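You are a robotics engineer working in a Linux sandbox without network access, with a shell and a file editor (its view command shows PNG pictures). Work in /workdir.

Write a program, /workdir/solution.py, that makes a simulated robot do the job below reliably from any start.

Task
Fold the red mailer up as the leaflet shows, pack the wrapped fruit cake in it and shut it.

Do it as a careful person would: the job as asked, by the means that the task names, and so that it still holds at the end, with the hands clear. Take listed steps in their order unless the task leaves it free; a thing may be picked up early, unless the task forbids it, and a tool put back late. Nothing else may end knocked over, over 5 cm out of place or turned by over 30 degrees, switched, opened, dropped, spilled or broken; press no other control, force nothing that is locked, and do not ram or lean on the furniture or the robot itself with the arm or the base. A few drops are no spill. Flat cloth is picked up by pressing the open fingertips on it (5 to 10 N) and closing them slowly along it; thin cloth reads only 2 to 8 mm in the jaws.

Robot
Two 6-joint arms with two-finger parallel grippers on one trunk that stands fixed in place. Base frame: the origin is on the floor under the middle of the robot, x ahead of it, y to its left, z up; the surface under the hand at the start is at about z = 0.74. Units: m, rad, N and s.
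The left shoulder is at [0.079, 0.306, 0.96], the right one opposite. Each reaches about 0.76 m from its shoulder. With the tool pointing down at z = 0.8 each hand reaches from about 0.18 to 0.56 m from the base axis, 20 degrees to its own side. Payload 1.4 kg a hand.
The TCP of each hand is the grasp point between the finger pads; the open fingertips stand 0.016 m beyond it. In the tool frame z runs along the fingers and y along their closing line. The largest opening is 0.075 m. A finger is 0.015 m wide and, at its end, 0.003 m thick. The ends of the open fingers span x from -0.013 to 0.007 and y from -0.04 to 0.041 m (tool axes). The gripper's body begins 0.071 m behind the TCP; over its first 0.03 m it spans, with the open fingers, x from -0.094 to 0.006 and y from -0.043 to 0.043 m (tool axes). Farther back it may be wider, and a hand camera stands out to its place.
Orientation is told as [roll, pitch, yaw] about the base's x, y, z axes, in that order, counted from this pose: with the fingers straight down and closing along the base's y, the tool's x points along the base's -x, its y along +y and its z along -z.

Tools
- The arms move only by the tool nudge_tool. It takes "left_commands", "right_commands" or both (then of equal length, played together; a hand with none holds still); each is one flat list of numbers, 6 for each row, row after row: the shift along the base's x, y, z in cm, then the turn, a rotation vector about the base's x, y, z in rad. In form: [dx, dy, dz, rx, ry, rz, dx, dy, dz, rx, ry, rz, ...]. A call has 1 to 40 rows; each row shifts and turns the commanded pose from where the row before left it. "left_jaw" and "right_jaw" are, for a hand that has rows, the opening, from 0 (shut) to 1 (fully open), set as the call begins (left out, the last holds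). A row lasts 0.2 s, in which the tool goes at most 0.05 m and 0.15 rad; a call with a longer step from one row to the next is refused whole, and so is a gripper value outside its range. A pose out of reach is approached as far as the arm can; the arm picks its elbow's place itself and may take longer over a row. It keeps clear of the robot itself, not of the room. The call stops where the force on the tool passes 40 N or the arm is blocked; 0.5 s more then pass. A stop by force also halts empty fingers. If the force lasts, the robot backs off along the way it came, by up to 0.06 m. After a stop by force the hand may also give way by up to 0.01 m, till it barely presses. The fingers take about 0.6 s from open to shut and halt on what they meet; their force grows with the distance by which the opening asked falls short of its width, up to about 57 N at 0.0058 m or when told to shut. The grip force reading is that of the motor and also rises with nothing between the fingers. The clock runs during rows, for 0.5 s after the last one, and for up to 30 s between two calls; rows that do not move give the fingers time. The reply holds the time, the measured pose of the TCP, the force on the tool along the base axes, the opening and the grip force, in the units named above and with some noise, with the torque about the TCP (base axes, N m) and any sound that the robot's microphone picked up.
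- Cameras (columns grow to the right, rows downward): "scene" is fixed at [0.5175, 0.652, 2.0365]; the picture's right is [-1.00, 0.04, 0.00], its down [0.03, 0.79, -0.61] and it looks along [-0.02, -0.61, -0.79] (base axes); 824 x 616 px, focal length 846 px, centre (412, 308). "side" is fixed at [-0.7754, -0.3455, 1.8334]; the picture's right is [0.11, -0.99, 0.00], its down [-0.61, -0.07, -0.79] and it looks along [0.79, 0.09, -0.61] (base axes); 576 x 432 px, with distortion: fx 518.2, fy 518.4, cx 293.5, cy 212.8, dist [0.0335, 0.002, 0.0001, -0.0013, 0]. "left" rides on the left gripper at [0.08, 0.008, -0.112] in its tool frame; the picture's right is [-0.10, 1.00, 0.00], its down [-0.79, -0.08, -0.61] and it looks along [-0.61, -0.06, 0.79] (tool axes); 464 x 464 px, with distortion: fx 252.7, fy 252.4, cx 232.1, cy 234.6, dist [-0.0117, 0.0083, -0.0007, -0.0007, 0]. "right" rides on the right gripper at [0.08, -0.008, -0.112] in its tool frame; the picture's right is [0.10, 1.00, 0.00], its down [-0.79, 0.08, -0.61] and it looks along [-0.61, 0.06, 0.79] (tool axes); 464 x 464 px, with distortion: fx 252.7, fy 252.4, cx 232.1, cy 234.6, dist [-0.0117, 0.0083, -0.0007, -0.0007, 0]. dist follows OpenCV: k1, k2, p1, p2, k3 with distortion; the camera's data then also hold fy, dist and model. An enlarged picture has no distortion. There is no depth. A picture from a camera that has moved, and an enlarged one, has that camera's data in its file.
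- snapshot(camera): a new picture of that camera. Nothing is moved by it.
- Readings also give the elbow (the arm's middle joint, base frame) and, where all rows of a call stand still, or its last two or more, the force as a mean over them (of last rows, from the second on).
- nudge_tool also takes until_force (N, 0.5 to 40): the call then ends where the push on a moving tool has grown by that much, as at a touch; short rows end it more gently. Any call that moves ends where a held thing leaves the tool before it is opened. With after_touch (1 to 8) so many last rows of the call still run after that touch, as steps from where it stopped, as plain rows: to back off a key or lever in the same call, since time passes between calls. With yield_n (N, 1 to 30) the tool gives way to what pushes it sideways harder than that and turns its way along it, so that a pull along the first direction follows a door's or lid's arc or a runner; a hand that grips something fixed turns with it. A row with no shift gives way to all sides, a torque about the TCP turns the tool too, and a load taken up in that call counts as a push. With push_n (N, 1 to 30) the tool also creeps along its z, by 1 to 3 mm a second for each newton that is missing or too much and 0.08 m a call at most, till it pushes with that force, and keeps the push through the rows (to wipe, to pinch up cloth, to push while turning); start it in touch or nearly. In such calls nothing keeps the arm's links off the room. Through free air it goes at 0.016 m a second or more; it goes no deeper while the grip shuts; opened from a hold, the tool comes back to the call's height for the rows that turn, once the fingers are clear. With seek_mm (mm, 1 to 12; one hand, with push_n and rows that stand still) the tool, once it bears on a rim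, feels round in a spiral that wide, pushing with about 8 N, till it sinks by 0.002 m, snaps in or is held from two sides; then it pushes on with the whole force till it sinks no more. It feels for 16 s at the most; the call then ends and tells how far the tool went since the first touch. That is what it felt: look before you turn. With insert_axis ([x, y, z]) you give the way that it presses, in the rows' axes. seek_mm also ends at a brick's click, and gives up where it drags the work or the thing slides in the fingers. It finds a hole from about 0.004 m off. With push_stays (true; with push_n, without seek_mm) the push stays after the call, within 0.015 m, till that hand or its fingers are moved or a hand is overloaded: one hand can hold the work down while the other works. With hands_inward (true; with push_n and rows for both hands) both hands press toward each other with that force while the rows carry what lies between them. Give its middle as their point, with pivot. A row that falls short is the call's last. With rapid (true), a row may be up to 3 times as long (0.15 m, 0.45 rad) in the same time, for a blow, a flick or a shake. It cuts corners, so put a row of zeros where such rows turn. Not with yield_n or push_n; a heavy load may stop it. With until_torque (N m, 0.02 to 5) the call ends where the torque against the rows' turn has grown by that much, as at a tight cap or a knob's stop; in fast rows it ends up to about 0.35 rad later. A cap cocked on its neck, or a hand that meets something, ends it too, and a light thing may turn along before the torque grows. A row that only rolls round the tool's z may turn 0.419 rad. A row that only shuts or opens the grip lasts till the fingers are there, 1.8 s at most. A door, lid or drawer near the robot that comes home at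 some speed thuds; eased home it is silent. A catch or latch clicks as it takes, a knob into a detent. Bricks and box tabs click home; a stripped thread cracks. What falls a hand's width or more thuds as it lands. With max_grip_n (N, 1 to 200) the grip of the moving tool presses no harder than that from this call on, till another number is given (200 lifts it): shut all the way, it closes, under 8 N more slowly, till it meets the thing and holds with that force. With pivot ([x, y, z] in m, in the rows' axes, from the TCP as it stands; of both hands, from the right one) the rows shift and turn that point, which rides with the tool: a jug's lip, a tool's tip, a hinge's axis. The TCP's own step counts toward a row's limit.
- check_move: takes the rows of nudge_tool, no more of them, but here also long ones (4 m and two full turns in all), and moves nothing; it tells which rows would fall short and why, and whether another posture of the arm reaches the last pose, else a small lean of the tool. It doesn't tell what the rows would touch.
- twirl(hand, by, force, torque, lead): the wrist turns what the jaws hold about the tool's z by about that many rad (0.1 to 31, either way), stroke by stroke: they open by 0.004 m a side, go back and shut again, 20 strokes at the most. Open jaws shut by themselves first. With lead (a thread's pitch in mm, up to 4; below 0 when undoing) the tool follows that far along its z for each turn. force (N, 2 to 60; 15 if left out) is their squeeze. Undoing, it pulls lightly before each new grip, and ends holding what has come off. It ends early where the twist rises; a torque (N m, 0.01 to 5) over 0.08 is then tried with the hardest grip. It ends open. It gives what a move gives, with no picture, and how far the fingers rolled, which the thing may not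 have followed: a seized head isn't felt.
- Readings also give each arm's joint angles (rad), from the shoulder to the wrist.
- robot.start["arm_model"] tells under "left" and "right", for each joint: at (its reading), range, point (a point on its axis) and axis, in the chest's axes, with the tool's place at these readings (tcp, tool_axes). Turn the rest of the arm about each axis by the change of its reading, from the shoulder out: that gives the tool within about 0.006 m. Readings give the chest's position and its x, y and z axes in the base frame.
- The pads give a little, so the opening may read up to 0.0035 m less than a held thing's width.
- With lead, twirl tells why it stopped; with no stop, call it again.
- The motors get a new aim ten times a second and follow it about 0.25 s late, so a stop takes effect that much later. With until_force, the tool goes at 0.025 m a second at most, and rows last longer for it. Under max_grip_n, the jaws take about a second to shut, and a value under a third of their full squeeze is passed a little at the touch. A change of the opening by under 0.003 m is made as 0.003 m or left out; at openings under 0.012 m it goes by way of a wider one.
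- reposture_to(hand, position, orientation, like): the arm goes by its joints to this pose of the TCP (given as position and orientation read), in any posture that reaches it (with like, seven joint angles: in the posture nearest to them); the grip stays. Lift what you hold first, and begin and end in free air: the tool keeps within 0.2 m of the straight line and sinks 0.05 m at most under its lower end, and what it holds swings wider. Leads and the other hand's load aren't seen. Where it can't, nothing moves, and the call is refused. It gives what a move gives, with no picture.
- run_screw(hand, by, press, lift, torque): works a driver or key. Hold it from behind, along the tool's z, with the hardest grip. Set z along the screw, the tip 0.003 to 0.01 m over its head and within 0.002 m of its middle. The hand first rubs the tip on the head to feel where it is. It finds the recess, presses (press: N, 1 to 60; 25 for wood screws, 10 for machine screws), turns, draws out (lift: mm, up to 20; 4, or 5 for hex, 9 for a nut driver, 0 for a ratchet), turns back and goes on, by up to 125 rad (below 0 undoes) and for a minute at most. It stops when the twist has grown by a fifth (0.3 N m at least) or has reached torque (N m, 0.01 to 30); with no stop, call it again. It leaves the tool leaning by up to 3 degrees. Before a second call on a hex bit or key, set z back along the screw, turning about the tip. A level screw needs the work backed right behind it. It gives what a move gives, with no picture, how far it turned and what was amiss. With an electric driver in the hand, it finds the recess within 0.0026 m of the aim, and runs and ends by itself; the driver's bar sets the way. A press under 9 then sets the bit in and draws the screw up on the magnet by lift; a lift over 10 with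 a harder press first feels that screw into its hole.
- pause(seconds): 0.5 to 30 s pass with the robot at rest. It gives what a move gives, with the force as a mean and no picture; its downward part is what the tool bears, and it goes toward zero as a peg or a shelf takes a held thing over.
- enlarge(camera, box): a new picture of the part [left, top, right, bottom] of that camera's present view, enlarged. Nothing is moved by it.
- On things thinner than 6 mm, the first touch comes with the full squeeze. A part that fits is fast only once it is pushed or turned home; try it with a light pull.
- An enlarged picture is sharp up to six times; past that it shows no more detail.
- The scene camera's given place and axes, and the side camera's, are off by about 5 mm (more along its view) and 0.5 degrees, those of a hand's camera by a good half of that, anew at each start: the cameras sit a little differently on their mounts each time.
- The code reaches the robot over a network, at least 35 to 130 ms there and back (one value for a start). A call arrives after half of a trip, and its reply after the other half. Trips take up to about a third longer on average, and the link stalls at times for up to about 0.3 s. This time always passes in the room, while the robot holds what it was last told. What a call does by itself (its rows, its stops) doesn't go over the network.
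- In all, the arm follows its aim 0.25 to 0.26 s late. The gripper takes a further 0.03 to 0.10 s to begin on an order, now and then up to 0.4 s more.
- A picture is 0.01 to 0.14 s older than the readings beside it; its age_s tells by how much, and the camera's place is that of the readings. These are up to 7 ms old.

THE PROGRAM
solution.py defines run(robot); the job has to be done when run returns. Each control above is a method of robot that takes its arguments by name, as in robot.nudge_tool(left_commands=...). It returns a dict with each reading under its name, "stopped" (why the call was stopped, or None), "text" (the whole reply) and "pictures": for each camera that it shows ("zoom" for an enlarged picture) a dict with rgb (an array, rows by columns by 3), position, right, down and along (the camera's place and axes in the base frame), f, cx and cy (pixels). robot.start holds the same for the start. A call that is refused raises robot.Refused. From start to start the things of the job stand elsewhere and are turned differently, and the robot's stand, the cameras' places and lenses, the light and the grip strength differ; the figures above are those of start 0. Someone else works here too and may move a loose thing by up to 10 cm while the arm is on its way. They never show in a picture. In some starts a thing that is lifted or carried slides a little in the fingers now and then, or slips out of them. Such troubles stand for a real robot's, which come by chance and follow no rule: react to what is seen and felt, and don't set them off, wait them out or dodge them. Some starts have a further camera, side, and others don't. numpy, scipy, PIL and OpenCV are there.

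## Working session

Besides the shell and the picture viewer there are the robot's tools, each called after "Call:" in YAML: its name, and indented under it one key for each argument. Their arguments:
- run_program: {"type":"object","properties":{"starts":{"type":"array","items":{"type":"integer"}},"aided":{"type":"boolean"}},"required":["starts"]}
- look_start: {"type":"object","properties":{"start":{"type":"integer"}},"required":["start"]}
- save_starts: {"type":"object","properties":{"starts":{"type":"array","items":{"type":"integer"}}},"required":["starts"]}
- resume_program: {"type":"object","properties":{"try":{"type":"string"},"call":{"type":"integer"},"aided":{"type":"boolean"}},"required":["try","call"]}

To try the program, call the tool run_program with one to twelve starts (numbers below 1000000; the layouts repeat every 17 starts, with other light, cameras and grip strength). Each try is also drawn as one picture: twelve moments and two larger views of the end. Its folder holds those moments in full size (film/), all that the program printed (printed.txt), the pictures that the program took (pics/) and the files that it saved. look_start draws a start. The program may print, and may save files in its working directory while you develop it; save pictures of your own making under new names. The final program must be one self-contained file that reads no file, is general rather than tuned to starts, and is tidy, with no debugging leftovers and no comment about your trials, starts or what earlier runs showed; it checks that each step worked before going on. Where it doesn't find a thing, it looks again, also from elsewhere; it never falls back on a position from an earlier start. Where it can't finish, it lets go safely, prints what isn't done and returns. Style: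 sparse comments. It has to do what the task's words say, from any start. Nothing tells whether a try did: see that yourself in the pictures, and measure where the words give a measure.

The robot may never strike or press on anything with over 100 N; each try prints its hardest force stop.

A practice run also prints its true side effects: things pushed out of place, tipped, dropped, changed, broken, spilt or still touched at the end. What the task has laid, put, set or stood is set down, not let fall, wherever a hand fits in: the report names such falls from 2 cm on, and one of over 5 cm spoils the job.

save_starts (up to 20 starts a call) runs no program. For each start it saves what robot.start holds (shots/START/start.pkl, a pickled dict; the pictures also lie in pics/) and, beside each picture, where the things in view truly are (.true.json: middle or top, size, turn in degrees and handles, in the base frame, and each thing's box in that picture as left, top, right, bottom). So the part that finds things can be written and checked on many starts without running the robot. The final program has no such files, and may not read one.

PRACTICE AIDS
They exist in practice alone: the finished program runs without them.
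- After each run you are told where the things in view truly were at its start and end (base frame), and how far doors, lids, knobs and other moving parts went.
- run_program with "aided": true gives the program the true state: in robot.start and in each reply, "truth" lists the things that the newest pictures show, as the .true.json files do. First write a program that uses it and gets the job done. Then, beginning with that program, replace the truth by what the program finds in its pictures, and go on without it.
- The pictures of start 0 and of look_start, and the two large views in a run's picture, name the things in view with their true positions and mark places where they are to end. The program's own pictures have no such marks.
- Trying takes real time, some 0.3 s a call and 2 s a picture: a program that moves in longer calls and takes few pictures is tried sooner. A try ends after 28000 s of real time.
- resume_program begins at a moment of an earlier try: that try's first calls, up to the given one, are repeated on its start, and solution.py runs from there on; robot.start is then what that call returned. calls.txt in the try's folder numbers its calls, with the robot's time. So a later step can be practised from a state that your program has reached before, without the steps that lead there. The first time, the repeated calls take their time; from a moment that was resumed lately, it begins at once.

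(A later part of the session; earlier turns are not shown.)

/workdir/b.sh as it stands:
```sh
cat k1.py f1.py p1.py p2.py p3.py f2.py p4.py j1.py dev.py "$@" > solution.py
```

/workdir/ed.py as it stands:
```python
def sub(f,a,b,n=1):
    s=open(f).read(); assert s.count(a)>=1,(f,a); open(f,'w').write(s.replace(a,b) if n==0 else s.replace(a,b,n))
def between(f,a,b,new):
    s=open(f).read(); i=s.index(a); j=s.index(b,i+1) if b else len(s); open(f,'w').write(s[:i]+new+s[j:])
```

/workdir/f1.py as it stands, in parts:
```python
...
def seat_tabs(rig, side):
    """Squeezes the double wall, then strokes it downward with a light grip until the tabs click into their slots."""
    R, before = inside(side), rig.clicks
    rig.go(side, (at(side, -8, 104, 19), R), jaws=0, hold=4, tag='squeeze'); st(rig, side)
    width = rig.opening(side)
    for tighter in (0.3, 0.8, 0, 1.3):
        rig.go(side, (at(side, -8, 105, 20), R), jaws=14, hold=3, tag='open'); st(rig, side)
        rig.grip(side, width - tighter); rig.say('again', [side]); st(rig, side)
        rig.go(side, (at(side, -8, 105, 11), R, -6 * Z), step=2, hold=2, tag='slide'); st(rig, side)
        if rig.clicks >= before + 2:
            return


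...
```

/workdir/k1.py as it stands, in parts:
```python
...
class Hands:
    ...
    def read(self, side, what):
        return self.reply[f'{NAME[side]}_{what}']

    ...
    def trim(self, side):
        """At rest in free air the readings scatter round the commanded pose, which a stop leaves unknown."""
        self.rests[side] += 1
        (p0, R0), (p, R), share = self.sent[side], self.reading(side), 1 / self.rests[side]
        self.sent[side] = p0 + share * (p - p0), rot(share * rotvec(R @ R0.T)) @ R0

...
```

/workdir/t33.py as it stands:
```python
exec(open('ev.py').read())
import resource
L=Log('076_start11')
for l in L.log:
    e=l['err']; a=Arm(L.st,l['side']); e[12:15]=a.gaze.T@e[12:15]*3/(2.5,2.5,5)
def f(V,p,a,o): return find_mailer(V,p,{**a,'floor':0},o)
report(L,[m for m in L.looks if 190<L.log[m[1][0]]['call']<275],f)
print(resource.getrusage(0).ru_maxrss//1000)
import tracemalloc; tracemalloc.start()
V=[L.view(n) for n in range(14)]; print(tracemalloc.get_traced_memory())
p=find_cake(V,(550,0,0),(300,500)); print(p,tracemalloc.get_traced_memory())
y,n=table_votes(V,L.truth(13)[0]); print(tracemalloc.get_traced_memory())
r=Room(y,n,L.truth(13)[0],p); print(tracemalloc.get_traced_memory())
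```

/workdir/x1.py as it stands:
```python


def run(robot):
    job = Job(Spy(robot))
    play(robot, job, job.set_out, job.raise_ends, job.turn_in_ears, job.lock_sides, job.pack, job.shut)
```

```bash
cd /workdir && sed -n '/> pack_cake/,$p' runs/079_start6/log.txt | cut -c1-190
```

```text
> pack_cake #470 t855
   cake [644 196 -10][6.0 -3.7 0.1]
   over l[-11 0 112] e[-2 0 0] F[-1 1 -3] w55.1 cake[-11 4 -90]/11
   in l[0 1 49] e[-2 1 0] F[0 0 -2] w55.1 cake[-1 3 -90]/11
   down l[-1 3 27] e[-6 3 -2] F[0 1 1] w55.1 cake[-1 6 -90]/10
   out l[-12 -1 137] e[-1 -1 -1] F[0 1 -1] w63.9 cake[1 6 -90]/0
look #494 bad 0.008 [400 -5 3] err [0.8 1.4 -0.2] Lr=82(90) Li=98(89) Rr=83(93) Ri=98(86)
   cake None
   cake [403 1 92][2.1 -1.1 -0.9]
> fold_wing 1 152 #494 t899
   holding r[-62 -48 24] e[-1 -3 -1] F[0 1 11] w2.4 box[0 0 0]/0 fr=91
   at wing l[75 140 122] e[-1 1 2] F[0 0 0] w0.0
   wing l[43 64 123] e[3 1 1] F[-2 2 0] w0.0 ba=88 li=-3 Lw=147
   off l[-20 191 148] e[0 1 -2] F[2 0 0] w0.0 li=-1 Lw=87
   let go r[-61 -78 91] e[-1 -2 -2] F[2 1 0] w28.2
look #518 bad 0.015 [401 -4 3] err [0.8 1.2 -0.6] Lr=82(90) Li=98(89) Lw=89(87) Rr=83(93) Ri=98(87)
> fold_wing -1 152 #518 t948
   holding l[-59 46 24] e[1 1 -1] F[-2 2 11] w2.4 box[1 -2 0]/0 cake[3 6 -90]/0
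   at wing r[81 -140 120] e[1 -1 1] F[0 0 1] w0.0 Rw=2
   wing r[48 -63 123] e[3 -1 -1] F[-4 -2 0] w0.0 Rw=154 li=-3
   off r[-20 -190 149] e[0 0 -1] F[2 0 0] w0.0 Rw=92 li=-1
   let go l[-58 76 92] e[-1 -1 -2] F[1 0 -1] w28.2
look #542 bad 0.000 [404 -4 3] err [0.7 1.8 0.3] Lr=82(90) Li=98(89) Rr=83(93) Ri=98(87) Rw=87(92)
> crease_flap 1 114 #542 t998
   touch r[0 -104 66] e[0 -1 1] F[0 -1 2] w0.0
   press r[-2 -106 61] e[-2 -3 -5] F[1 0 24] w0.0
   over flap l[47 68 248] e[0 -1 1] F[-2 1 -1] w64.3
   creased l[108 57 168] e[1 2 2] F[-3 1 3] w2.4 ba=85 li=-28 fl=111
   relaxed l[40 57 195] e[0 2 -1] F[0 0 0] w2.0 ba=91 li=-1 fl=61
   let go l[-5 71 221] e[0 -1 -1] F[2 -1 0] w50.3
look #568 bad 0.002 [404 -4 3] err [0.9 1.7 0.1] li=-1(-1) fl=61(61) Lr=82(90) Li=98(89) Rr=83(93) Ri=98(87)
> crease_lid 1 #568 t1047
   touch r[1 -103 67] e[1 0 2] F[0 0 1] w0.0
   press r[-1 -105 61] e[-1 -2 -4] F[-1 0 24] w0.0
   behind l[88 -15 165] e[-1 0 1] F[1 -1 1] w0.0
   lid l[-37 -14 80] e[2 1 1] F[0 0 1] w0.0 li=81 Lw=89
   eased l[8 -16 151] e[0 -1 0] F[-2 1 0] w0.0 li=50
look #591 bad 0.000 [404 -5 3] err [0.9 1.2 -0.0] li=50(50) Lr=82(90) Li=98(89) Rr=83(93) Ri=98(86)
> tuck_flap 1 #591 t1094
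   touch r[0 -104 67] e[0 -1 2] F[0 0 0] w0.0
   press r[-1 -106 61] e[-1 -3 -4] F[1 1 24] w0.0
   on flap l[-61 -16 137] e[0 -1 0] F[1 0 0] w0.0
   (60, 70) l[-69 -15 109] e[0 0 0] F[-1 0 0] w0.0 r[-2 -105 61] e[-2 -2 -5] F[1 0 23] w0.0 li=59 fl=68
   (64, 80) l[-67 -14 96] e[1 1 1] F[-2 0 1] w0.0 r[-3 -105 60] e[-3 -2 -5] F[3 0 22] w0.0 li=63 fl=76
   (61, 90) l[-60 -14 100] e[3 1 1] F[-3 1 2] w0.0 r[-3 -104 60] e[-3 -1 -5] F[2 0 21] w0.0 ba=89 fl=85
   (57, 100) l[-52 -14 105] e[4 1 1] F[-4 1 1] w0.0 r[-3 -105 60] e[-3 -2 -5] F[3 -1 22] w0.0 li=59 fl=95
   (57, 108) l[-47 -13 103] e[5 2 2] F[-4 0 2] w0.0 r[-4 -105 60] e[-4 -2 -5] F[2 0 22] w0.0 fl=103
   (64, 108) l[-50 -14 90] e[6 1 3] F[-3 0 3] w0.0 r[-4 -105 60] e[-4 -2 -5] F[2 0 22] w0.0 li=66 fl=107
   (72, 105) l[-51 -13 74] e[8 2 4] F[-5 1 3] w0.0 r[-4 -105 60] e[-4 -2 -5] F[2 -2 22] w0.0 li=74
   eased l[-75 -16 76] e[1 -1 -1] F[1 -1 0] w0.0 r[-2 -104 61] e[-2 -1 -5] F[2 -1 22] w0.0 fl=100
   off l[-76 0 134] e[-1 0 -1] F[1 -2 0] w0.0
   down l[-46 1 74] e[-1 1 0] F[0 0 1] w0.0 li=86 fl=93 Lr=90
   shut l[-51 4 64] e[-3 4 -5] F[0 -1 2] w0.0 ba=91 li=90 fr=89 fl=89
   eased l[-49 -1 87] e[-1 -1 0] F[0 0 0] w0.0
   up l[-70 59 160] e[0 -1 0] F[1 -1 0] w0.0
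look #625 bad 0.000 [404 -4 3] err [1.0 2.1 -0.1] li=89(90) fl=90(89) Lr=82(90) Li=98(90) Rr=83(93) Ri=98(86)
DONE
memory 710
```

```bash
cd /workdir && grep -h -B3 -A3 "left the tool" runs/078_start12/log.txt runs/079_start3/log.txt | cut -c1-330; grep -l "left the tool" runs/*/log.txt runs/*/printed.txt | tr '\n' ' '; grep -h -E "^   (shifted|over|in|down) [lr]" runs/07[6-9]*/log.txt | grep -o -E "^   [a-z]+ .*" | sed -E 's/ F\[[^]]*\]//; s/ box\[[^]]*\]\/[0-9]+//' | cut -c1-110 | grep shifted
```

```text
> park_cake #109 t157
   cake [620 0 110][3.4 -4.5 0.3]
   cake [623 -2 110][6.3 -6.5 0.6]
   TROUBLE shifted stopped in row 7 (left hand): the held thing left the tool; the commanded pose is now the measured one l[-43 25 41] e[0 0 0] F[0 1 1] w28.6 box[137 245 -165]/0 cake[-9 17 -174]/0
Trying again: stopped in row 7 (left hand): the held thing left the tool; the commanded pose is now the measured one
look #134 bad 0.000 [347 42 -54] err [0.8 -0.1 0.2]
   cake [611 -15 118][-0.4 1.8 0.7]
> park_cake #134 t196
--
> park_cake #30 t49
   cake [673 57 -63][1.4 -1.7 -0.4]
   cake [675 56 -63][3.4 -2.5 -0.6]
   TROUBLE shifted stopped in row 4 (left hand): the held thing left the tool; the commanded pose is now the measured one l[-37 3 37] e[0 0 0] F[1 -1 0] w56.2 box[28 -374 -10]/0 cake[-16 4 -177]/0
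Trying again: stopped in row 4 (left hand): the held thing left the tool; the commanded pose is now the measured one
look #56 bad 0.002 [357 -142 -73] err [1.0 -1.6 -0.1]
   cake [670 63 -59][-1.4 -8.5 1.0]
> park_cake #56 t87
runs/077_start8/log.txt runs/078_start12/log.txt runs/079_start3/log.txt runs/021_start2/printed.txt runs/024_start2/printed.txt runs/027_start2/printed.txt runs/042_start2/printed.txt runs/077_start8/printed.txt runs/078_start12/printed.txt runs/079_start3/printed.txt    shifted l[13 162 34] e[-1 1 2] w55.0 cake[14 161 -172]/1
   shifted l[-151 55 30] e[-2 -1 -2] w55.1 cake[-154 48 -128]/1
   shifted l[68 -249 34] e[-4 0 2] w55.1 cake[64 -245 158]/0
   shifted l[126 -133 32] e[0 1 0] w55.0 cake[109 -138 -138]/1
   shifted l[-146 60 31] e[-1 -2 -1] w55.1 cake[-148 53 -128]/1
   shifted l[91 84 34] e[0 1 2] w55.1 cake[89 82 54]/0
   shifted r[78 161 34] e[0 3 2] w55.1 cake[75 162 -43]/1
   shifted l[24 59 34] e[0 -1 2] w54.9 cake[18 57 40]/1
   shifted l[13 161 34] e[-1 -1 2] w55.0 cake[13 159 -172]/1
   shifted l[-198 0 31] e[-2 -2 -1] w55.1 cake[-200 -5 -128]/1
   shifted l[138 -253 36] e[4 -2 4] w55.1 cake[131 -249 156]/1 Rfe=-9 Lfe=-10
   shifted l[-73 95 35] e[0 -1 3] w55.0 cake[-67 99 -138]/1
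   shifted r[-119 127 33] e[1 1 1] w55.0 cake[-106 135 -159]/1
   shifted l[88 78 35] e[1 1 3] w55.1 cake[83 75 54]/1
   shifted l[-63 131 33] e[-1 -1 1] w55.1 cake[-69 130 21]/1
   shifted r[77 158 33] e[-1 1 1] w55.1 cake[75 160 -43]/1
   shifted l[83 127 35] e[0 0 3] w55.1 cake[78 126 -14]/0
   shifted r[157 -275 34] e[0 -1 2] w55.3 cake[151 -276 -164]/1
   shifted r[5 -3 33] e[-1 0 1] w55.3 cake[0 -3 177]/0
   shifted r[4 2 35] e[0 -1 3] w55.0 cake[-1 2 -179]/0
   shifted r[3 1 35] e[-1 -1 3] w55.0 cake[-1 0 -180]/0
   shifted r[2 1 35] e[-2 -1 3] w55.0 cake[-2 0 -179]/0
   shifted r[1 0 35] e[-2 0 3] w55.3
   shifted r[3 1 35] e[-2 0 3] w55.0 cake[-1 1 180]/0
   shifted l[-37 185 29] e[-4 -1 -3] w55.0 cake[-33 184 -174]/2
   shifted l[-10 62 30] e[-2 0 -2] w55.0 cake[-13 62 -15]/1
   shifted l[99 -139 38] e[0 5 6] w57.0 cake[111 -127 -145]/2
   shifted r[149 -193 33] e[-1 -1 1] w55.5 cake[138 -193 -159]/2
   shifted l[-146 190 32] e[-1 -3 0] w55.1 cake[-126 193 21]/7
   shifted l[-104 28 35] e[0 0 3] w56.1 cake[-103 28 81]/0
   shifted l[23 58 34] e[-1 -1 2] w54.9 cake[16 58 40]/1
```

```bash
cd /workdir && python3 - <<'E'
exec(open('ed.py').read())
sub('f1.py',"for tighter in (0.3, 0.8, 0, 1.3):","for tighter in (0.3, 0.8, 0, 1.3) * 2:")
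E
python3 dry.py 7 3 12 4 | cut -c1-200; python3 t33.py | tail -1; sh b.sh x1.py
```

```text
7: cake [656. 166. 167.] box [360.   6. -42.] box [371.  51. -28.] box [392. -24.   0.] cake [656. 166. 167.] DONE calls 432 t 1007
3: cake [656. 134. 164.] box [371. -69. -28.] box [395. -54.   0.] cake [656. 134. 164.] DONE calls 416 t 976
12: raked [-98.  -4.  18.] cake [676. -35. -83.] raked [50. 53. 30.] cake [ 634.  -40. -103.] cake [ 616. -282. -178.] box [371.  42. -28.] box [404.  72.  -2.] cake [ 616. -282. -178.] DONE calls 447
4: raked [-32. -44.  30.] cake [ 648. -147.   53.] cake [606.  23.  10.] cake [680. 182. -11.] box [ 371. -141.  -28.] box [ 416. -102.    0.] cake [680. 182. -11.] DONE calls 448 t 1042
[554.9 212.8 -52.5] (121146370, 142598668)Traceback (most recent call last):
  File "/workdir/t33.py", line 12, in <module>
    y,n=table_votes(V,L.truth(13)[0]); print(tracemalloc.get_traced_memory())
        ~~~~~~~~~~~^^^^^^^^^^^^^^^^^^
TypeError: table_votes() missing 1 required positional argument: 'cake'
```

Call:
run_program:
  starts: [18,20,24,28,15,16]
  aided: true

```text
start 18: the program ran to its end; ended at 1170 s after 614 calls; force stops 0; side effects: none; picture: runs/080_start18/film.png
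truly, at the start (base frame, m): red mailer middle [0.358, -0.214, 0.741], turned -143.0 degrees; wrapped fruit cake middle [0.609, -0.036, 0.759], turned 161.0 degrees; red mailer inside top [0.361, -0.217, 0.743], turned -143.0 degrees; red mailer right outer wall middle [0.247, -0.299, 0.741], turned to 0.0 degrees (shut 90.0, open 0.0); red mailer right wall top middle [0.219, -0.32, 0.742], turned to 0.0 degrees (shut 90.0, open 0.0); red mailer right back ear middle [0.309, -0.367, 0.742], turned to 0.0 degrees (shut 90.0, open 0.0); red mailer right inner wall middle [0.192, -0.341, 0.742], turned to 0.0 degrees (shut 90.0, open 0.0); red mailer right front ear middle [0.197, -0.221, 0.741], turned to 0.0 degrees (shut 90.0, open 0.0); red mailer back wall middle [0.415, -0.288, 0.742], turned to 0.0 degrees (shut 90.0, open 0.0); red mailer front wall middle [0.302, -0.14, 0.741], turned to 0.0 degrees (shut 90.0, open 0.0); red mailer right lid wing middle [0.375, -0.435, 0.742], turned to 0.0 degrees (shut 90.0, open 0.0); red mailer lid middle [0.47, -0.361, 0.742], turned to -0.0 degrees (shut 90.0, open 0.0); red mailer left outer wall middle [0.47, -0.129, 0.741], turned to 0.0 degrees (shut 90.0, open 0.0); red mailer left back ear middle [0.519, -0.207, 0.742], turned to 0.0 degrees (shut 90.0, open 0.0); red mailer left front ear middle [0.408, -0.061, 0.741], turned to 0.0 degrees (shut 90.0, open 0.0); red mailer left wall top middle [0.497, -0.108, 0.742], turned to 0.0 degrees (shut 90.0, open 0.0)
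truly, at the end (base frame, m): red mailer middle [0.389, -0.075, 0.741], turned -85.0 degrees; wrapped fruit cake middle [0.389, -0.068, 0.762], turned 95.0 degrees; red mailer inside top [0.393, -0.075, 0.743], turned -85.0 degrees; red mailer right wall top middle [0.397, -0.18, 0.804], turned to 92.6 degrees (shut 90.0, open 0.0); red mailer left wall top middle [0.38, 0.03, 0.804], turned to 92.7 degrees (shut 90.0, open 0.0); red mailer right lid wing middle [0.397, -0.172, 0.78], turned to 89.0 degrees (shut 90.0, open 0.0); red mailer left lid wing middle [0.381, 0.022, 0.78], turned to 89.8 degrees (shut 90.0, open 0.0); red mailer right outer wall middle [0.398, -0.183, 0.773], turned to 89.6 degrees (shut 90.0, open 0.0); red mailer left outer wall middle [0.38, 0.033, 0.773], turned to 89.6 degrees (shut 90.0, open 0.0); red mailer left back ear middle [0.414, 0.032, 0.771], turned to 89.6 degrees (shut 90.0, open 0.0); red mailer right back ear middle [0.431, -0.177, 0.771], turned to 89.6 degrees (shut 90.0, open 0.0); red mailer right inner wall middle [0.397, -0.176, 0.773], turned to 86.8 degrees (shut 90.0, open 0.0); red mailer left inner wall middle [0.381, 0.026, 0.773], turned to 86.6 degrees (shut 90.0, open 0.0); red mailer right front ear middle [0.363, -0.183, 0.772], turned to 89.5 degrees (shut 90.0, open 0.0); red mailer left front ear middle [0.346, 0.027, 0.772], turned to 89.5 degrees (shut 90.0, open 0.0); red mailer lid middle [0.39, -0.075, 0.804], turned to 90.1 degrees (shut 90.0, open 0.0)
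truly, parts that move: red mailer right outer wall turns from 90 (shut) to 0 (open) degrees: 0 at the start, -0.1 to 90.4 on the way, 89.6 at the end; red mailer right wall top turns from 90 (shut) to 0 (open) degrees: 0 at the start, -0.5 to 99.1 on the way, 92.6 at the end; red mailer right back ear turns from 90 (shut) to 0 (open) degrees: 0 at the start, -28.6 to 150.4 on the way, 89.6 at the end; red mailer right inner wall turns from 90 (shut) to 0 (open) degrees: 0 at the start, 0 to 110.5 on the way, 86.8 at the end; red mailer right front ear turns from 90 (shut) to 0 (open) degrees: 0 at the start, -17.2 to 156.9 on the way, 89.5 at the end; red mailer back wall turns from 90 (shut) to 0 (open) degrees: 0 at the start, 0 to 148.3 on the way, 90.7 at the end; red mailer front wall turns from 90 (shut) to 0 (open) degrees: 0 at the start, 0 to 142.6 on the way, 89.6 at the end; red mailer right lid wing turns from 90 (shut) to 0 (open) degrees: 0 at the start, -0.6 to 148.9 on the way, 89 at the end
DONE #614

start 20: the program ran to its end; ended at 1168 s after 636 calls; force stops 0; side effects: none; picture: runs/080_start20/film.png
truly, at the start (base frame, m): red mailer middle [0.341, -0.158, 0.741], turned -166.0 degrees; wrapped fruit cake middle [0.635, 0.112, 0.759], turned 115.0 degrees; red mailer inside top [0.342, -0.162, 0.743], turned -166.0 degrees; red mailer right outer wall middle [0.205, -0.192, 0.741], turned to 0.0 degrees (shut 90.0, open 0.0); red mailer front wall middle [0.318, -0.068, 0.741], turned to 0.0 degrees (shut 90.0, open 0.0); red mailer right front ear middle [0.19, -0.102, 0.741], turned to -0.0 degrees (shut 90.0, open 0.0); red mailer right wall top middle [0.171, -0.201, 0.741], turned to 0.0 degrees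 (shut 90.0, open 0.0); red mailer back wall middle [0.364, -0.248, 0.741], turned to -0.0 degrees (shut 90.0, open 0.0); red mailer right back ear middle [0.235, -0.279, 0.741], turned to 0.0 degrees (shut 90.0, open 0.0); red mailer right inner wall middle [0.138, -0.209, 0.741], turned to 0.0 degrees (shut 90.0, open 0.0); red mailer right lid wing middle [0.27, -0.367, 0.741], turned to 0.0 degrees (shut 90.0, open 0.0); red mailer lid middle [0.386, -0.337, 0.741], turned to -0.0 degrees (shut 90.0, open 0.0); red mailer left outer wall middle [0.476, -0.123, 0.741], turned to 0.0 degrees (shut 90.0, open 0.0); red mailer left front ear middle [0.446, -0.036, 0.741], turned to -0.0 degrees (shut 90.0, open 0.0); red mailer left back ear middle [0.492, -0.214, 0.741], turned to 0.0 degrees (shut 90.0, open 0.0); red mailer left wall top middle [0.51, -0.115, 0.741], turned to 0.0 degrees (shut 90.0, open 0.0)
truly, at the end (base frame, m): red mailer middle [0.387, -0.067, 0.741], turned -96.0 degrees; wrapped fruit cake middle [0.389, -0.06, 0.762], turned 84.0 degrees; red mailer inside top [0.391, -0.067, 0.743], turned -96.0 degrees; red mailer right wall top middle [0.376, -0.171, 0.804], turned to 92.2 degrees (shut 90.0, open 0.0); red mailer left wall top middle [0.399, 0.038, 0.805], turned to 85.3 degrees (shut 90.0, open 0.0); red mailer right lid wing middle [0.377, -0.163, 0.78], turned to 91.6 degrees (shut 90.0, open 0.0); red mailer left lid wing middle [0.398, 0.03, 0.78], turned to 89.0 degrees (shut 90.0, open 0.0); red mailer right outer wall middle [0.376, -0.175, 0.773], turned to 89.6 degrees (shut 90.0, open 0.0); red mailer left outer wall middle [0.399, 0.041, 0.773], turned to 89.6 degrees (shut 90.0, open 0.0); red mailer right back ear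 middle [0.409, -0.175, 0.771], turned to 89.6 degrees (shut 90.0, open 0.0); red mailer right inner wall middle [0.376, -0.168, 0.773], turned to 87.2 degrees (shut 90.0, open 0.0); red mailer left inner wall middle [0.398, 0.034, 0.774], turned to 94.0 degrees (shut 90.0, open 0.0); red mailer left back ear middle [0.432, 0.034, 0.771], turned to 89.6 degrees (shut 90.0, open 0.0); red mailer right front ear middle [0.342, -0.168, 0.772], turned to 89.5 degrees (shut 90.0, open 0.0); red mailer left front ear middle [0.365, 0.041, 0.772], turned to 89.5 degrees (shut 90.0, open 0.0); red mailer lid middle [0.388, -0.067, 0.803], turned to 90.3 degrees (shut 90.0, open 0.0)
truly, parts that move: red mailer right outer wall turns from 90 (shut) to 0 (open) degrees: 0 at the start, -0.1 to 90.4 on the way, 89.6 at the end; red mailer front wall turns from 90 (shut) to 0 (open) degrees: 0 at the start, 0 to 141.4 on the way, 89.4 at the end; red mailer right front ear turns from 90 (shut) to 0 (open) degrees: -0 at the start, -13.6 to 157.4 on the way, 89.5 at the end; red mailer right wall top turns from 90 (shut) to 0 (open) degrees: 0 at the start, -0.5 to 99.1 on the way, 92.2 at the end; red mailer back wall turns from 90 (shut) to 0 (open) degrees: -0 at the start, -0.1 to 147.5 on the way, 90.9 at the end; red mailer right back ear turns from 90 (shut) to 0 (open) degrees: 0 at the start, -27.8 to 150.7 on the way, 89.6 at the end; red mailer right inner wall turns from 90 (shut) to 0 (open) degrees: 0 at the start, 0 to 110.6 on the way, 87.2 at the end; red mailer right lid wing turns from 90 (shut) to 0 (open) degrees: 0 at the start, -0.6 to 154.5 on the way, 91.6 at the end
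DONE #636

start 24: the program ran to its end; ended at 1246 s after 651 calls; force stops 0; side effects: none; picture: runs/080_start24/film.png
truly, at the start (base frame, m): red mailer middle [0.331, -0.106, 0.741], turned -167.0 degrees; wrapped fruit cake middle [0.541, 0.062, 0.759], turned 173.0 degrees; red mailer inside top [0.332, -0.109, 0.743], turned -167.0 degrees; red mailer back wall middle [0.352, -0.196, 0.741], turned to -0.0 degrees (shut 90.0, open 0.0); red mailer lid middle [0.372, -0.285, 0.741], turned to -0.0 degrees (shut 90.0, open 0.0); red mailer right back ear middle [0.222, -0.224, 0.741], turned to 0.0 degrees (shut 90.0, open 0.0); red mailer right lid wing middle [0.255, -0.313, 0.741], turned to 0.0 degrees (shut 90.0, open 0.0); red mailer right outer wall middle [0.194, -0.137, 0.741], turned to 0.0 degrees (shut 90.0, open 0.0); red mailer tuck flap middle [0.392, -0.371, 0.741], turned to -0.0 degrees (shut 90.0, open 0.0); red mailer left back ear middle [0.48, -0.165, 0.741], turned to 0.0 degrees (shut 90.0, open 0.0); red mailer left lid wing middle [0.49, -0.259, 0.741], turned to 0.0 degrees (shut 90.0, open 0.0); red mailer right wall top middle [0.16, -0.145, 0.741], turned to 0.0 degrees (shut 90.0, open 0.0); red mailer left outer wall middle [0.467, -0.074, 0.741], turned to 0.0 degrees (shut 90.0, open 0.0); red mailer front wall middle [0.31, -0.015, 0.741], turned to 0.0 degrees (shut 90.0, open 0.0); red mailer right inner wall middle [0.127, -0.152, 0.741], turned to 0.0 degrees (shut 90.0, open 0.0); red mailer right front ear middle [0.181, -0.046, 0.741], turned to -0.0 degrees (shut 90.0, open 0.0)
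truly, at the end (base frame, m): red mailer middle [0.409, -0.046, 0.741], turned -88.0 degrees; wrapped fruit cake middle [0.412, -0.05, 0.762], turned -88.0 degrees; red mailer inside top [0.413, -0.046, 0.743], turned -88.0 degrees; red mailer right wall top middle [0.412, -0.151, 0.805], turned to 89.0 degrees (shut 90.0, open 0.0); red mailer left wall top middle [0.406, 0.059, 0.804], turned to 92.3 degrees (shut 90.0, open 0.0); red mailer left lid wing middle [0.406, 0.051, 0.779], turned to 89.4 degrees (shut 90.0, open 0.0); red mailer left outer wall middle [0.406, 0.062, 0.773], turned to 89.6 degrees (shut 90.0, open 0.0); red mailer right lid wing middle [0.412, -0.143, 0.779], turned to 90.5 degrees (shut 90.0, open 0.0); red mailer right outer wall middle [0.412, -0.155, 0.773], turned to 89.6 degrees (shut 90.0, open 0.0); red mailer left back ear middle [0.439, 0.06, 0.771], turned to 89.6 degrees (shut 90.0, open 0.0); red mailer right back ear middle [0.445, -0.15, 0.771], turned to 89.6 degrees (shut 90.0, open 0.0); red mailer right inner wall middle [0.412, -0.147, 0.774], turned to 90.3 degrees (shut 90.0, open 0.0); red mailer left inner wall middle [0.406, 0.055, 0.773], turned to 87.1 degrees (shut 90.0, open 0.0); red mailer left front ear middle [0.372, 0.058, 0.772], turned to 89.5 degrees (shut 90.0, open 0.0); red mailer lid middle [0.409, -0.046, 0.803], turned to 91.0 degrees (shut 90.0, open 0.0); red mailer back wall middle [0.47, -0.044, 0.773], turned to 90.9 degrees (shut 90.0, open 0.0)
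truly, parts that move: red mailer back wall turns from 90 (shut) to 0 (open) degrees: -0 at the start, -0.1 to 148.7 on the way, 90.9 at the end; red mailer lid turns from 90 (shut) to 0 (open) degrees: -0 at the start, -27.8 to 91 on the way, 91 at the end; red mailer right back ear turns from 90 (shut) to 0 (open) degrees: 0 at the start, -30.4 to 155.8 on the way, 89.6 at the end; red mailer right lid wing turns from 90 (shut) to 0 (open) degrees: 0 at the start, -0.5 to 152.6 on the way, 90.5 at the end; red mailer right outer wall turns from 90 (shut) to 0 (open) degrees: 0 at the start, -0.3 to 90.4 on the way, 89.6 at the end; red mailer tuck flap turns from 90 (shut) to 0 (open) degrees: -0 at the start, -0 to 110.8 on the way, 88.6 at the end; red mailer left back ear turns from 90 (shut) to 0 (open) degrees: 0 at the start, -30.4 to 147 on the way, 89.6 at the end; red mailer left lid wing turns from 90 (shut) to 0 (open) degrees: 0 at the start, 0 to 150.9 on the way, 89.4 at the end
Trying again: an arm fell short of its aim #200
Trying again: an arm fell short of its aim #204
DONE #651

start 28: the program ran to its end; ended at 1218 s after 658 calls; force stops 0; side effects: none; picture: runs/080_start28/film.png
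truly, at the start (base frame, m): red mailer middle [0.434, -0.155, 0.741], turned -118.0 degrees; wrapped fruit cake middle [0.615, 0.187, 0.759], turned 133.0 degrees; red mailer inside top [0.437, -0.157, 0.743], turned -118.0 degrees; egg box middle [0.43, 0.6, 0.895], turned -90.0 degrees; red mailer right front ear middle [0.291, -0.23, 0.741], turned to -0.0 degrees (shut 90.0, open 0.0); red mailer right outer wall middle [0.369, -0.279, 0.741], turned to 0.0 degrees (shut 90.0, open 0.0); red mailer right wall top middle [0.353, -0.31, 0.741], turned to 0.0 degrees (shut 90.0, open 0.0); red mailer right inner wall middle [0.337, -0.341, 0.741], turned to 0.0 degrees (shut 90.0, open 0.0); red mailer front wall middle [0.352, -0.112, 0.741], turned to 0.0 degrees (shut 90.0, open 0.0); red mailer right back ear middle [0.454, -0.315, 0.741], turned to 0.0 degrees (shut 90.0, open 0.0); red mailer back wall middle [0.516, -0.198, 0.741], turned to -0.0 degrees (shut 90.0, open 0.0); red mailer right lid wing middle [0.542, -0.348, 0.741], turned to 0.0 degrees (shut 90.0, open 0.0); red mailer left front ear middle [0.414, 0.005, 0.741], turned to -0.0 degrees (shut 90.0, open 0.0); red mailer left outer wall middle [0.499, -0.031, 0.741], turned to 0.0 degrees (shut 90.0, open 0.0); red mailer lid middle [0.597, -0.241, 0.741], turned to -0.0 degrees (shut 90.0, open 0.0); red mailer left back ear middle [0.576, -0.08, 0.741], turned to 0.0 degrees (shut 90.0, open 0.0)
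truly, at the end (base frame, m): red mailer middle [0.411, -0.001, 0.741], turned -84.0 degrees; wrapped fruit cake middle [0.413, 0.008, 0.762], turned 96.0 degrees; red mailer inside top [0.415, -0.001, 0.743], turned -84.0 degrees; red mailer right wall top middle [0.422, -0.106, 0.804], turned to 92.6 degrees (shut 90.0, open 0.0); red mailer left wall top middle [0.401, 0.103, 0.804], turned to 92.2 degrees (shut 90.0, open 0.0); red mailer right lid wing middle [0.421, -0.098, 0.78], turned to 89.0 degrees (shut 90.0, open 0.0); red mailer left lid wing middle [0.402, 0.095, 0.78], turned to 90.4 degrees (shut 90.0, open 0.0); red mailer right outer wall middle [0.422, -0.109, 0.773], turned to 89.6 degrees (shut 90.0, open 0.0); red mailer left outer wall middle [0.4, 0.107, 0.773], turned to 89.6 degrees (shut 90.0, open 0.0); red mailer right back ear middle [0.455, -0.103, 0.771], turned to 89.6 degrees (shut 90.0, open 0.0); red mailer left back ear middle [0.434, 0.106, 0.771], turned to 89.6 degrees (shut 90.0, open 0.0); red mailer right inner wall middle [0.421, -0.102, 0.773], turned to 86.7 degrees (shut 90.0, open 0.0); red mailer left inner wall middle [0.401, 0.099, 0.773], turned to 87.1 degrees (shut 90.0, open 0.0); red mailer right front ear middle [0.388, -0.109, 0.772], turned to 89.6 degrees (shut 90.0, open 0.0); red mailer left front ear middle [0.367, 0.1, 0.772], turned to 89.5 degrees (shut 90.0, open 0.0); red mailer lid middle [0.412, -0.001, 0.803], turned to 90.2 degrees (shut 90.0, open 0.0)
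truly, parts that move: red mailer right front ear turns from 90 (shut) to 0 (open) degrees: -0 at the start, -13.9 to 160.3 on the way, 89.6 at the end; red mailer right outer wall turns from 90 (shut) to 0 (open) degrees: 0 at the start, -0.3 to 90.4 on the way, 89.6 at the end; red mailer right wall top turns from 90 (shut) to 0 (open) degrees: 0 at the start, -0.6 to 99 on the way, 92.6 at the end; red mailer right inner wall turns from 90 (shut) to 0 (open) degrees: 0 at the start, 0 to 110.1 on the way, 86.7 at the end; red mailer front wall turns from 90 (shut) to 0 (open) degrees: 0 at the start, -0.1 to 141.5 on the way, 89.4 at the end; red mailer right back ear turns from 90 (shut) to 0 (open) degrees: 0 at the start, -31.3 to 154.8 on the way, 89.6 at the end; red mailer back wall turns from 90 (shut) to 0 (open) degrees: -0 at the start, -0 to 148.9 on the way, 91 at the end; red mailer right lid wing turns from 90 (shut) to 0 (open) degrees: 0 at the start, -0.5 to 148.1 on the way, 89 at the end
DONE #658

start 15: the program ran to its end; ended at 1188 s after 614 calls; force stops 0; side effects: none; picture: runs/080_start15/film.png
truly, at the start (base frame, m): red mailer middle [0.429, -0.088, 0.741], turned -134.0 degrees; wrapped fruit cake middle [0.598, 0.229, 0.759], turned 130.0 degrees; red mailer inside top [0.432, -0.091, 0.743], turned -134.0 degrees; leaflet middle [0.338, -0.568, 0.873], turned -143.0 degrees; red mailer right inner wall middle [0.283, -0.238, 0.741], turned to 0.0 degrees (shut 90.0, open 0.0); red mailer right wall top middle [0.307, -0.213, 0.741], turned to 0.0 degrees (shut 90.0, open 0.0); red mailer right back ear middle [0.402, -0.247, 0.741], turned to 0.0 degrees (shut 90.0, open 0.0); red mailer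 right lid wing middle [0.478, -0.304, 0.741], turned to 0.0 degrees (shut 90.0, open 0.0); red mailer right outer wall middle [0.331, -0.188, 0.741], turned to 0.0 degrees (shut 90.0, open 0.0); red mailer right front ear middle [0.271, -0.119, 0.741], turned to -0.0 degrees (shut 90.0, open 0.0); red mailer lid middle [0.561, -0.217, 0.741], turned to -0.0 degrees (shut 90.0, open 0.0); red mailer back wall middle [0.495, -0.153, 0.741], turned to -0.0 degrees (shut 90.0, open 0.0)
truly, at the end (base frame, m): red mailer middle [0.405, 0.023, 0.741], turned -91.0 degrees; wrapped fruit cake middle [0.407, 0.029, 0.762], turned 89.0 degrees; red mailer inside top [0.409, 0.023, 0.743], turned -91.0 degrees; red mailer left wall top middle [0.406, 0.129, 0.805], turned to 87.7 degrees (shut 90.0, open 0.0); red mailer right wall top middle [0.403, -0.082, 0.804], turned to 92.4 degrees (shut 90.0, open 0.0); red mailer left outer wall middle [0.406, 0.132, 0.773], turned to 89.6 degrees (shut 90.0, open 0.0); red mailer left lid wing middle [0.407, 0.12, 0.779], turned to 90.2 degrees (shut 90.0, open 0.0); red mailer right lid wing middle [0.404, -0.074, 0.779], turned to 89.0 degrees (shut 90.0, open 0.0); red mailer right outer wall middle [0.403, -0.085, 0.773], turned to 89.6 degrees (shut 90.0, open 0.0); red mailer left inner wall middle [0.406, 0.125, 0.774], turned to 91.7 degrees (shut 90.0, open 0.0); red mailer left back ear middle [0.44, 0.128, 0.771], turned to 89.6 degrees (shut 90.0, open 0.0); red mailer right back ear middle [0.437, -0.082, 0.771], turned to 89.6 degrees (shut 90.0, open 0.0); red mailer right inner wall middle [0.403, -0.078, 0.773], turned to 87.0 degrees (shut 90.0, open 0.0); red mailer left front ear middle [0.372, 0.129, 0.772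], turned to 89.5 degrees (shut 90.0, open 0.0); red mailer right front ear middle [0.369, -0.081, 0.772], turned to 89.5 degrees (shut 90.0, open 0.0); red mailer lid middle [0.405, 0.023, 0.802], turned to 91.2 degrees (shut 90.0, open 0.0)
truly, parts that move: red mailer right inner wall turns from 90 (shut) to 0 (open) degrees: 0 at the start, 0 to 110.5 on the way, 87 at the end; red mailer right wall top turns from 90 (shut) to 0 (open) degrees: 0 at the start, -0.6 to 99.2 on the way, 92.4 at the end; red mailer right back ear turns from 90 (shut) to 0 (open) degrees: 0 at the start, -33.6 to 149.6 on the way, 89.6 at the end; red mailer right lid wing turns from 90 (shut) to 0 (open) degrees: 0 at the start, -0.5 to 149.4 on the way, 89 at the end; red mailer right outer wall turns from 90 (shut) to 0 (open) degrees: 0 at the start, -0.3 to 90.4 on the way, 89.6 at the end; red mailer right front ear turns from 90 (shut) to 0 (open) degrees: -0 at the start, -17.9 to 153.8 on the way, 89.5 at the end; red mailer lid turns from 90 (shut) to 0 (open) degrees: -0 at the start, -28.2 to 91.2 on the way, 91.2 at the end; red mailer back wall turns from 90 (shut) to 0 (open) degrees: -0 at the start, -0 to 149.5 on the way, 91 at the end
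DONE #614

start 16: the program ran to its end; ended at 1260 s after 666 calls; force stops 1, the hardest at 40 N; side effects: none; picture: runs/080_start16/film.png
truly, at the start (base frame, m): red mailer middle [0.302, -0.111, 0.741], turned -125.0 degrees; wrapped fruit cake middle [0.535, 0.04, 0.759], turned -85.0 degrees; red mailer inside top [0.306, -0.113, 0.743], turned -125.0 degrees; red mailer left front ear middle [0.304, 0.05, 0.741], turned to -0.0 degrees (shut 90.0, open 0.0); red mailer back wall middle [0.378, -0.164, 0.741], turned to -0.0 degrees (shut 90.0, open 0.0); red mailer right outer wall middle [0.222, -0.225, 0.741], turned to 0.0 degrees (shut 90.0, open 0.0); red mailer right back ear middle [0.301, -0.272, 0.741], turned to 0.0 degrees (shut 90.0, open 0.0); red mailer front wall middle [0.226, -0.057, 0.741], turned to 0.0 degrees (shut 90.0, open 0.0); red mailer right wall top middle [0.202, -0.254, 0.741], turned to 0.0 degrees (shut 90.0, open 0.0); red mailer right front ear middle [0.151, -0.166, 0.741], turned to -0.0 degrees (shut 90.0, open 0.0); red mailer left outer wall middle [0.383, 0.004, 0.741], turned to 0.0 degrees (shut 90.0, open 0.0); red mailer right inner wall middle [0.182, -0.282, 0.741], turned to 0.0 degrees (shut 90.0, open 0.0); red mailer left wall top middle [0.403, 0.032, 0.741], turned to 0.0 degrees (shut 90.0, open 0.0); red mailer lid middle [0.453, -0.217, 0.741], turned to -0.0 degrees (shut 90.0, open 0.0); red mailer left inner wall middle [0.423, 0.06, 0.741], turned to 0.0 degrees (shut 90.0, open 0.0); red mailer right lid wing middle [0.385, -0.316, 0.741], turned to 0.0 degrees (shut 90.0, open 0.0)
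truly, at the end (base frame, m): red mailer middle [0.407, -0.002, 0.741], turned -89.0 degrees; wrapped fruit cake middle [0.409, 0.002, 0.762], turned -89.0 degrees; red mailer inside top [0.411, -0.002, 0.743], turned -89.0 degrees; red mailer left wall top middle [0.406, 0.103, 0.804], turned to 92.1 degrees (shut 90.0, open 0.0); red mailer right wall top middle [0.409, -0.108, 0.804], turned to 92.4 degrees (shut 90.0, open 0.0); red mailer left lid wing middle [0.406, 0.095, 0.779], turned to 89.0 degrees (shut 90.0, open 0.0); red mailer left outer wall middle [0.406, 0.106, 0.773], turned to 89.6 degrees (shut 90.0, open 0.0); red mailer right lid wing middle [0.409, -0.1, 0.779], turned to 89.0 degrees (shut 90.0, open 0.0); red mailer right outer wall middle [0.409, -0.111, 0.773], turned to 89.6 degrees (shut 90.0, open 0.0); red mailer left back ear middle [0.439, 0.103, 0.771], turned to 89.6 degrees (shut 90.0, open 0.0); red mailer left inner wall middle [0.406, 0.099, 0.773], turned to 87.3 degrees (shut 90.0, open 0.0); red mailer right back ear middle [0.443, -0.107, 0.771], turned to 89.6 degrees (shut 90.0, open 0.0); red mailer right inner wall middle [0.409, -0.104, 0.773], turned to 86.9 degrees (shut 90.0, open 0.0); red mailer left front ear middle [0.371, 0.102, 0.772], turned to 89.5 degrees (shut 90.0, open 0.0); red mailer right front ear middle [0.375, -0.108, 0.772], turned to 89.7 degrees (shut 90.0, open 0.0); red mailer lid middle [0.408, -0.002, 0.802], turned to 91.3 degrees (shut 90.0, open 0.0)
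truly, parts that move: red mailer left front ear turns from 90 (shut) to 0 (open) degrees: -0 at the start, -12.1 to 149.7 on the way, 89.5 at the end; red mailer back wall turns from 90 (shut) to 0 (open) degrees: -0 at the start, -0 to 148.5 on the way, 91 at the end; red mailer right outer wall turns from 90 (shut) to 0 (open) degrees: 0 at the start, -0.2 to 90.4 on the way, 89.6 at the end; red mailer right back ear turns from 90 (shut) to 0 (open) degrees: 0 at the start, -29.7 to 153.6 on the way, 89.6 at the end; red mailer front wall turns from 90 (shut) to 0 (open) degrees: 0 at the start, 0 to 140.7 on the way, 89.4 at the end; red mailer right wall top turns from 90 (shut) to 0 (open) degrees: 0 at the start, -0.5 to 98.6 on the way, 92.4 at the end; red mailer right front ear turns from 90 (shut) to 0 (open) degrees: -0 at the start, -12.1 to 161.2 on the way, 89.7 at the end; red mailer left outer wall turns from 90 (shut) to 0 (open) degrees: 0 at the start, -0.4 to 90.3 on the way, 89.6 at the end
Trying again: stopped in row 8 (right hand): the force on the tool passed its limit at 40 N (the readings are from after the stop); the commanded pose #151
Trying again: the cake was not where it had been #495
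DONE #666
```

```bash
cd /workdir; grep -B7 -A5 TROUBLE runs/080_start24/log.txt | cut -c1-260; echo; grep -B4 -A1 TROUBLE runs/080_start16/log.txt | cut -c1-200; grep -A12 -m1 "^> pack_cake" runs/080_start16/log.txt | cut -c1-160; sed -n '199,206p' runs/080_start24/calls.txt | cut -c1-200
```

```text
   off l[-80 80 48] e[-2 2 -1] F[1 0 0] w0.0 fr=85 Rfe=-5 Lfe=-5
   front done l[-78 79 108] e[0 1 -2] F[1 0 -1] w0.0 r[20 16 111] e[0 1 1] F[0 -1 -1] w0.0
look #192 bad 0.000 [375 71 -30] err [2.3 1.2 -0.3] fr=86(84) Lfe=0(-5) Rfe=-5(-5)
   cake [674 -216 8][-0.7 3.5 0.8]
> slide #192 t324
   carried l[-10 -73 26] e[-1 3 0] F[-1 1 2] w2.3 box[68 -79 29]/0
   let go l[-20 -66 100] e[1 2 1] F[2 -2 0] w28.3
   TROUBLE None an arm fell short of its aim l[-65 57 103] e[0 0 0] F[1 -2 0] w28.3 <left hand out of reach, approached as far as the arm can: row 1 (row 1: the arm would meet the other arm; short by 0.034 m and 0.035 rad)>
Trying again: an arm fell short of its aim
   TROUBLE None an arm fell short of its aim l[-65 57 104] e[0 0 0] F[-1 0 0] w48.3 <left hand out of reach, approached as far as the arm can: row 1 (row 1: the arm would meet the other arm; short by 0.014 m and 0.0 rad)>
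   TROUBLE None an arm fell short of its aim l[-65 57 104] e[0 0 0] F[0 0 1] w48.3 <left hand out of reach, approached as far as the arm can: row 1 (row 1: the arm would meet the other arm; short by 0.013 m and 0.0 rad)>
   TROUBLE None an arm fell short of its aim l[-60 64 113] e[0 0 0] F[1 -2 -1] w48.3 <left hand out of reach, approached as far as the arm can: row 1 (row 1: the arm would meet the other arm; short by 0.026 m and 0.035 rad)>
Trying again: an arm fell short of its aim
   TROUBLE None an arm fell short of its aim l[-60 64 113] e[0 0 0] F[0 0 0] w68.3 <left hand out of reach, approached as far as the arm can: row 1 (row 1: the arm would meet the other arm; short by 0.014 m and 0.0 rad)>
   TROUBLE None an arm fell short of its aim l[-60 64 113] e[0 0 0] F[-1 0 -1] w68.3 <left hand out of reach, approached as far as the arm can: row 1 (row 1: the arm would meet the other arm; short by 0.009 m and 0.0 rad)>
look #220 bad 0.000 [397 -32 0] err [2.7 -0.3 0.8] Ro=-6(0)
   cake [673 -217 7][-1.6 1.9 -0.4]
> break_back_crease -1 #220 t362
   touch l[95 56 5] e[0 1 3] F[0 0 1] w0.0 box[1 0 0]/0 fr=86
   press l[89 60 -4] e[-6 5 -7] F[-3 2 26] w0.0

   cake [649 193 170][0.8 -3.2 -0.1]
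> fold_front_wall 1 156 #145 t234
   touch r[22 15 3] e[2 0 2] F[0 0 3] w0.0
   press r[22 12 -3] e[2 -3 -4] F[0 -4 23] w0.0
   TROUBLE edge stopped in row 8 (right hand): the force on the tool passed its limit at 40 N (the readings are from after the stop); the commanded pose is now the measured one l[-127 83 -17] e[0 0 0]
Trying again: stopped in row 8 (right hand): the force on the tool passed its limit at 40 N (the readings are from after the stop); the commanded pose is now the measured one
> pack_cake #485 t916
   cake None
   cake [608 250 -5][3.2 -4.0 4.4]
Trying again: the cake was not where it had been
look #509 bad 0.003 [403 1 2] err [0.6 -2.1 -0.5] Lr=83(93) Li=98(87) Ro=95(90) Rr=80(93) Ri=98(86)
   cake [608 250 -9][3.5 -3.7 0.9]
   cake None
> pack_cake #509 t950
   cake [608 253 -10][3.1 -0.9 -0.2]
   cake [608 254 -10][3.1 -0.4 -0.2]
   over l[-12 -1 112] e[-3 -1 0] F[-1 0 -3] w55.2 cake[-13 3 -91]/11
   in l[1 1 48] e[-1 1 0] F[0 0 -2] w55.2 cake[0 4 -90]/11
   down l[2 4 26] e[-3 4 -2] F[1 -1 -3] w55.2 cake[0 6 -90]/10
199 339.0 s nudge_tool
200 339.8 s nudge_tool
201 341.4 s nudge_tool
202 342.3 s nudge_tool
203 343.1 s nudge_tool
204 344.0 s nudge_tool
205 345.6 s nudge_tool
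206 346.4 s nudge_tool
```

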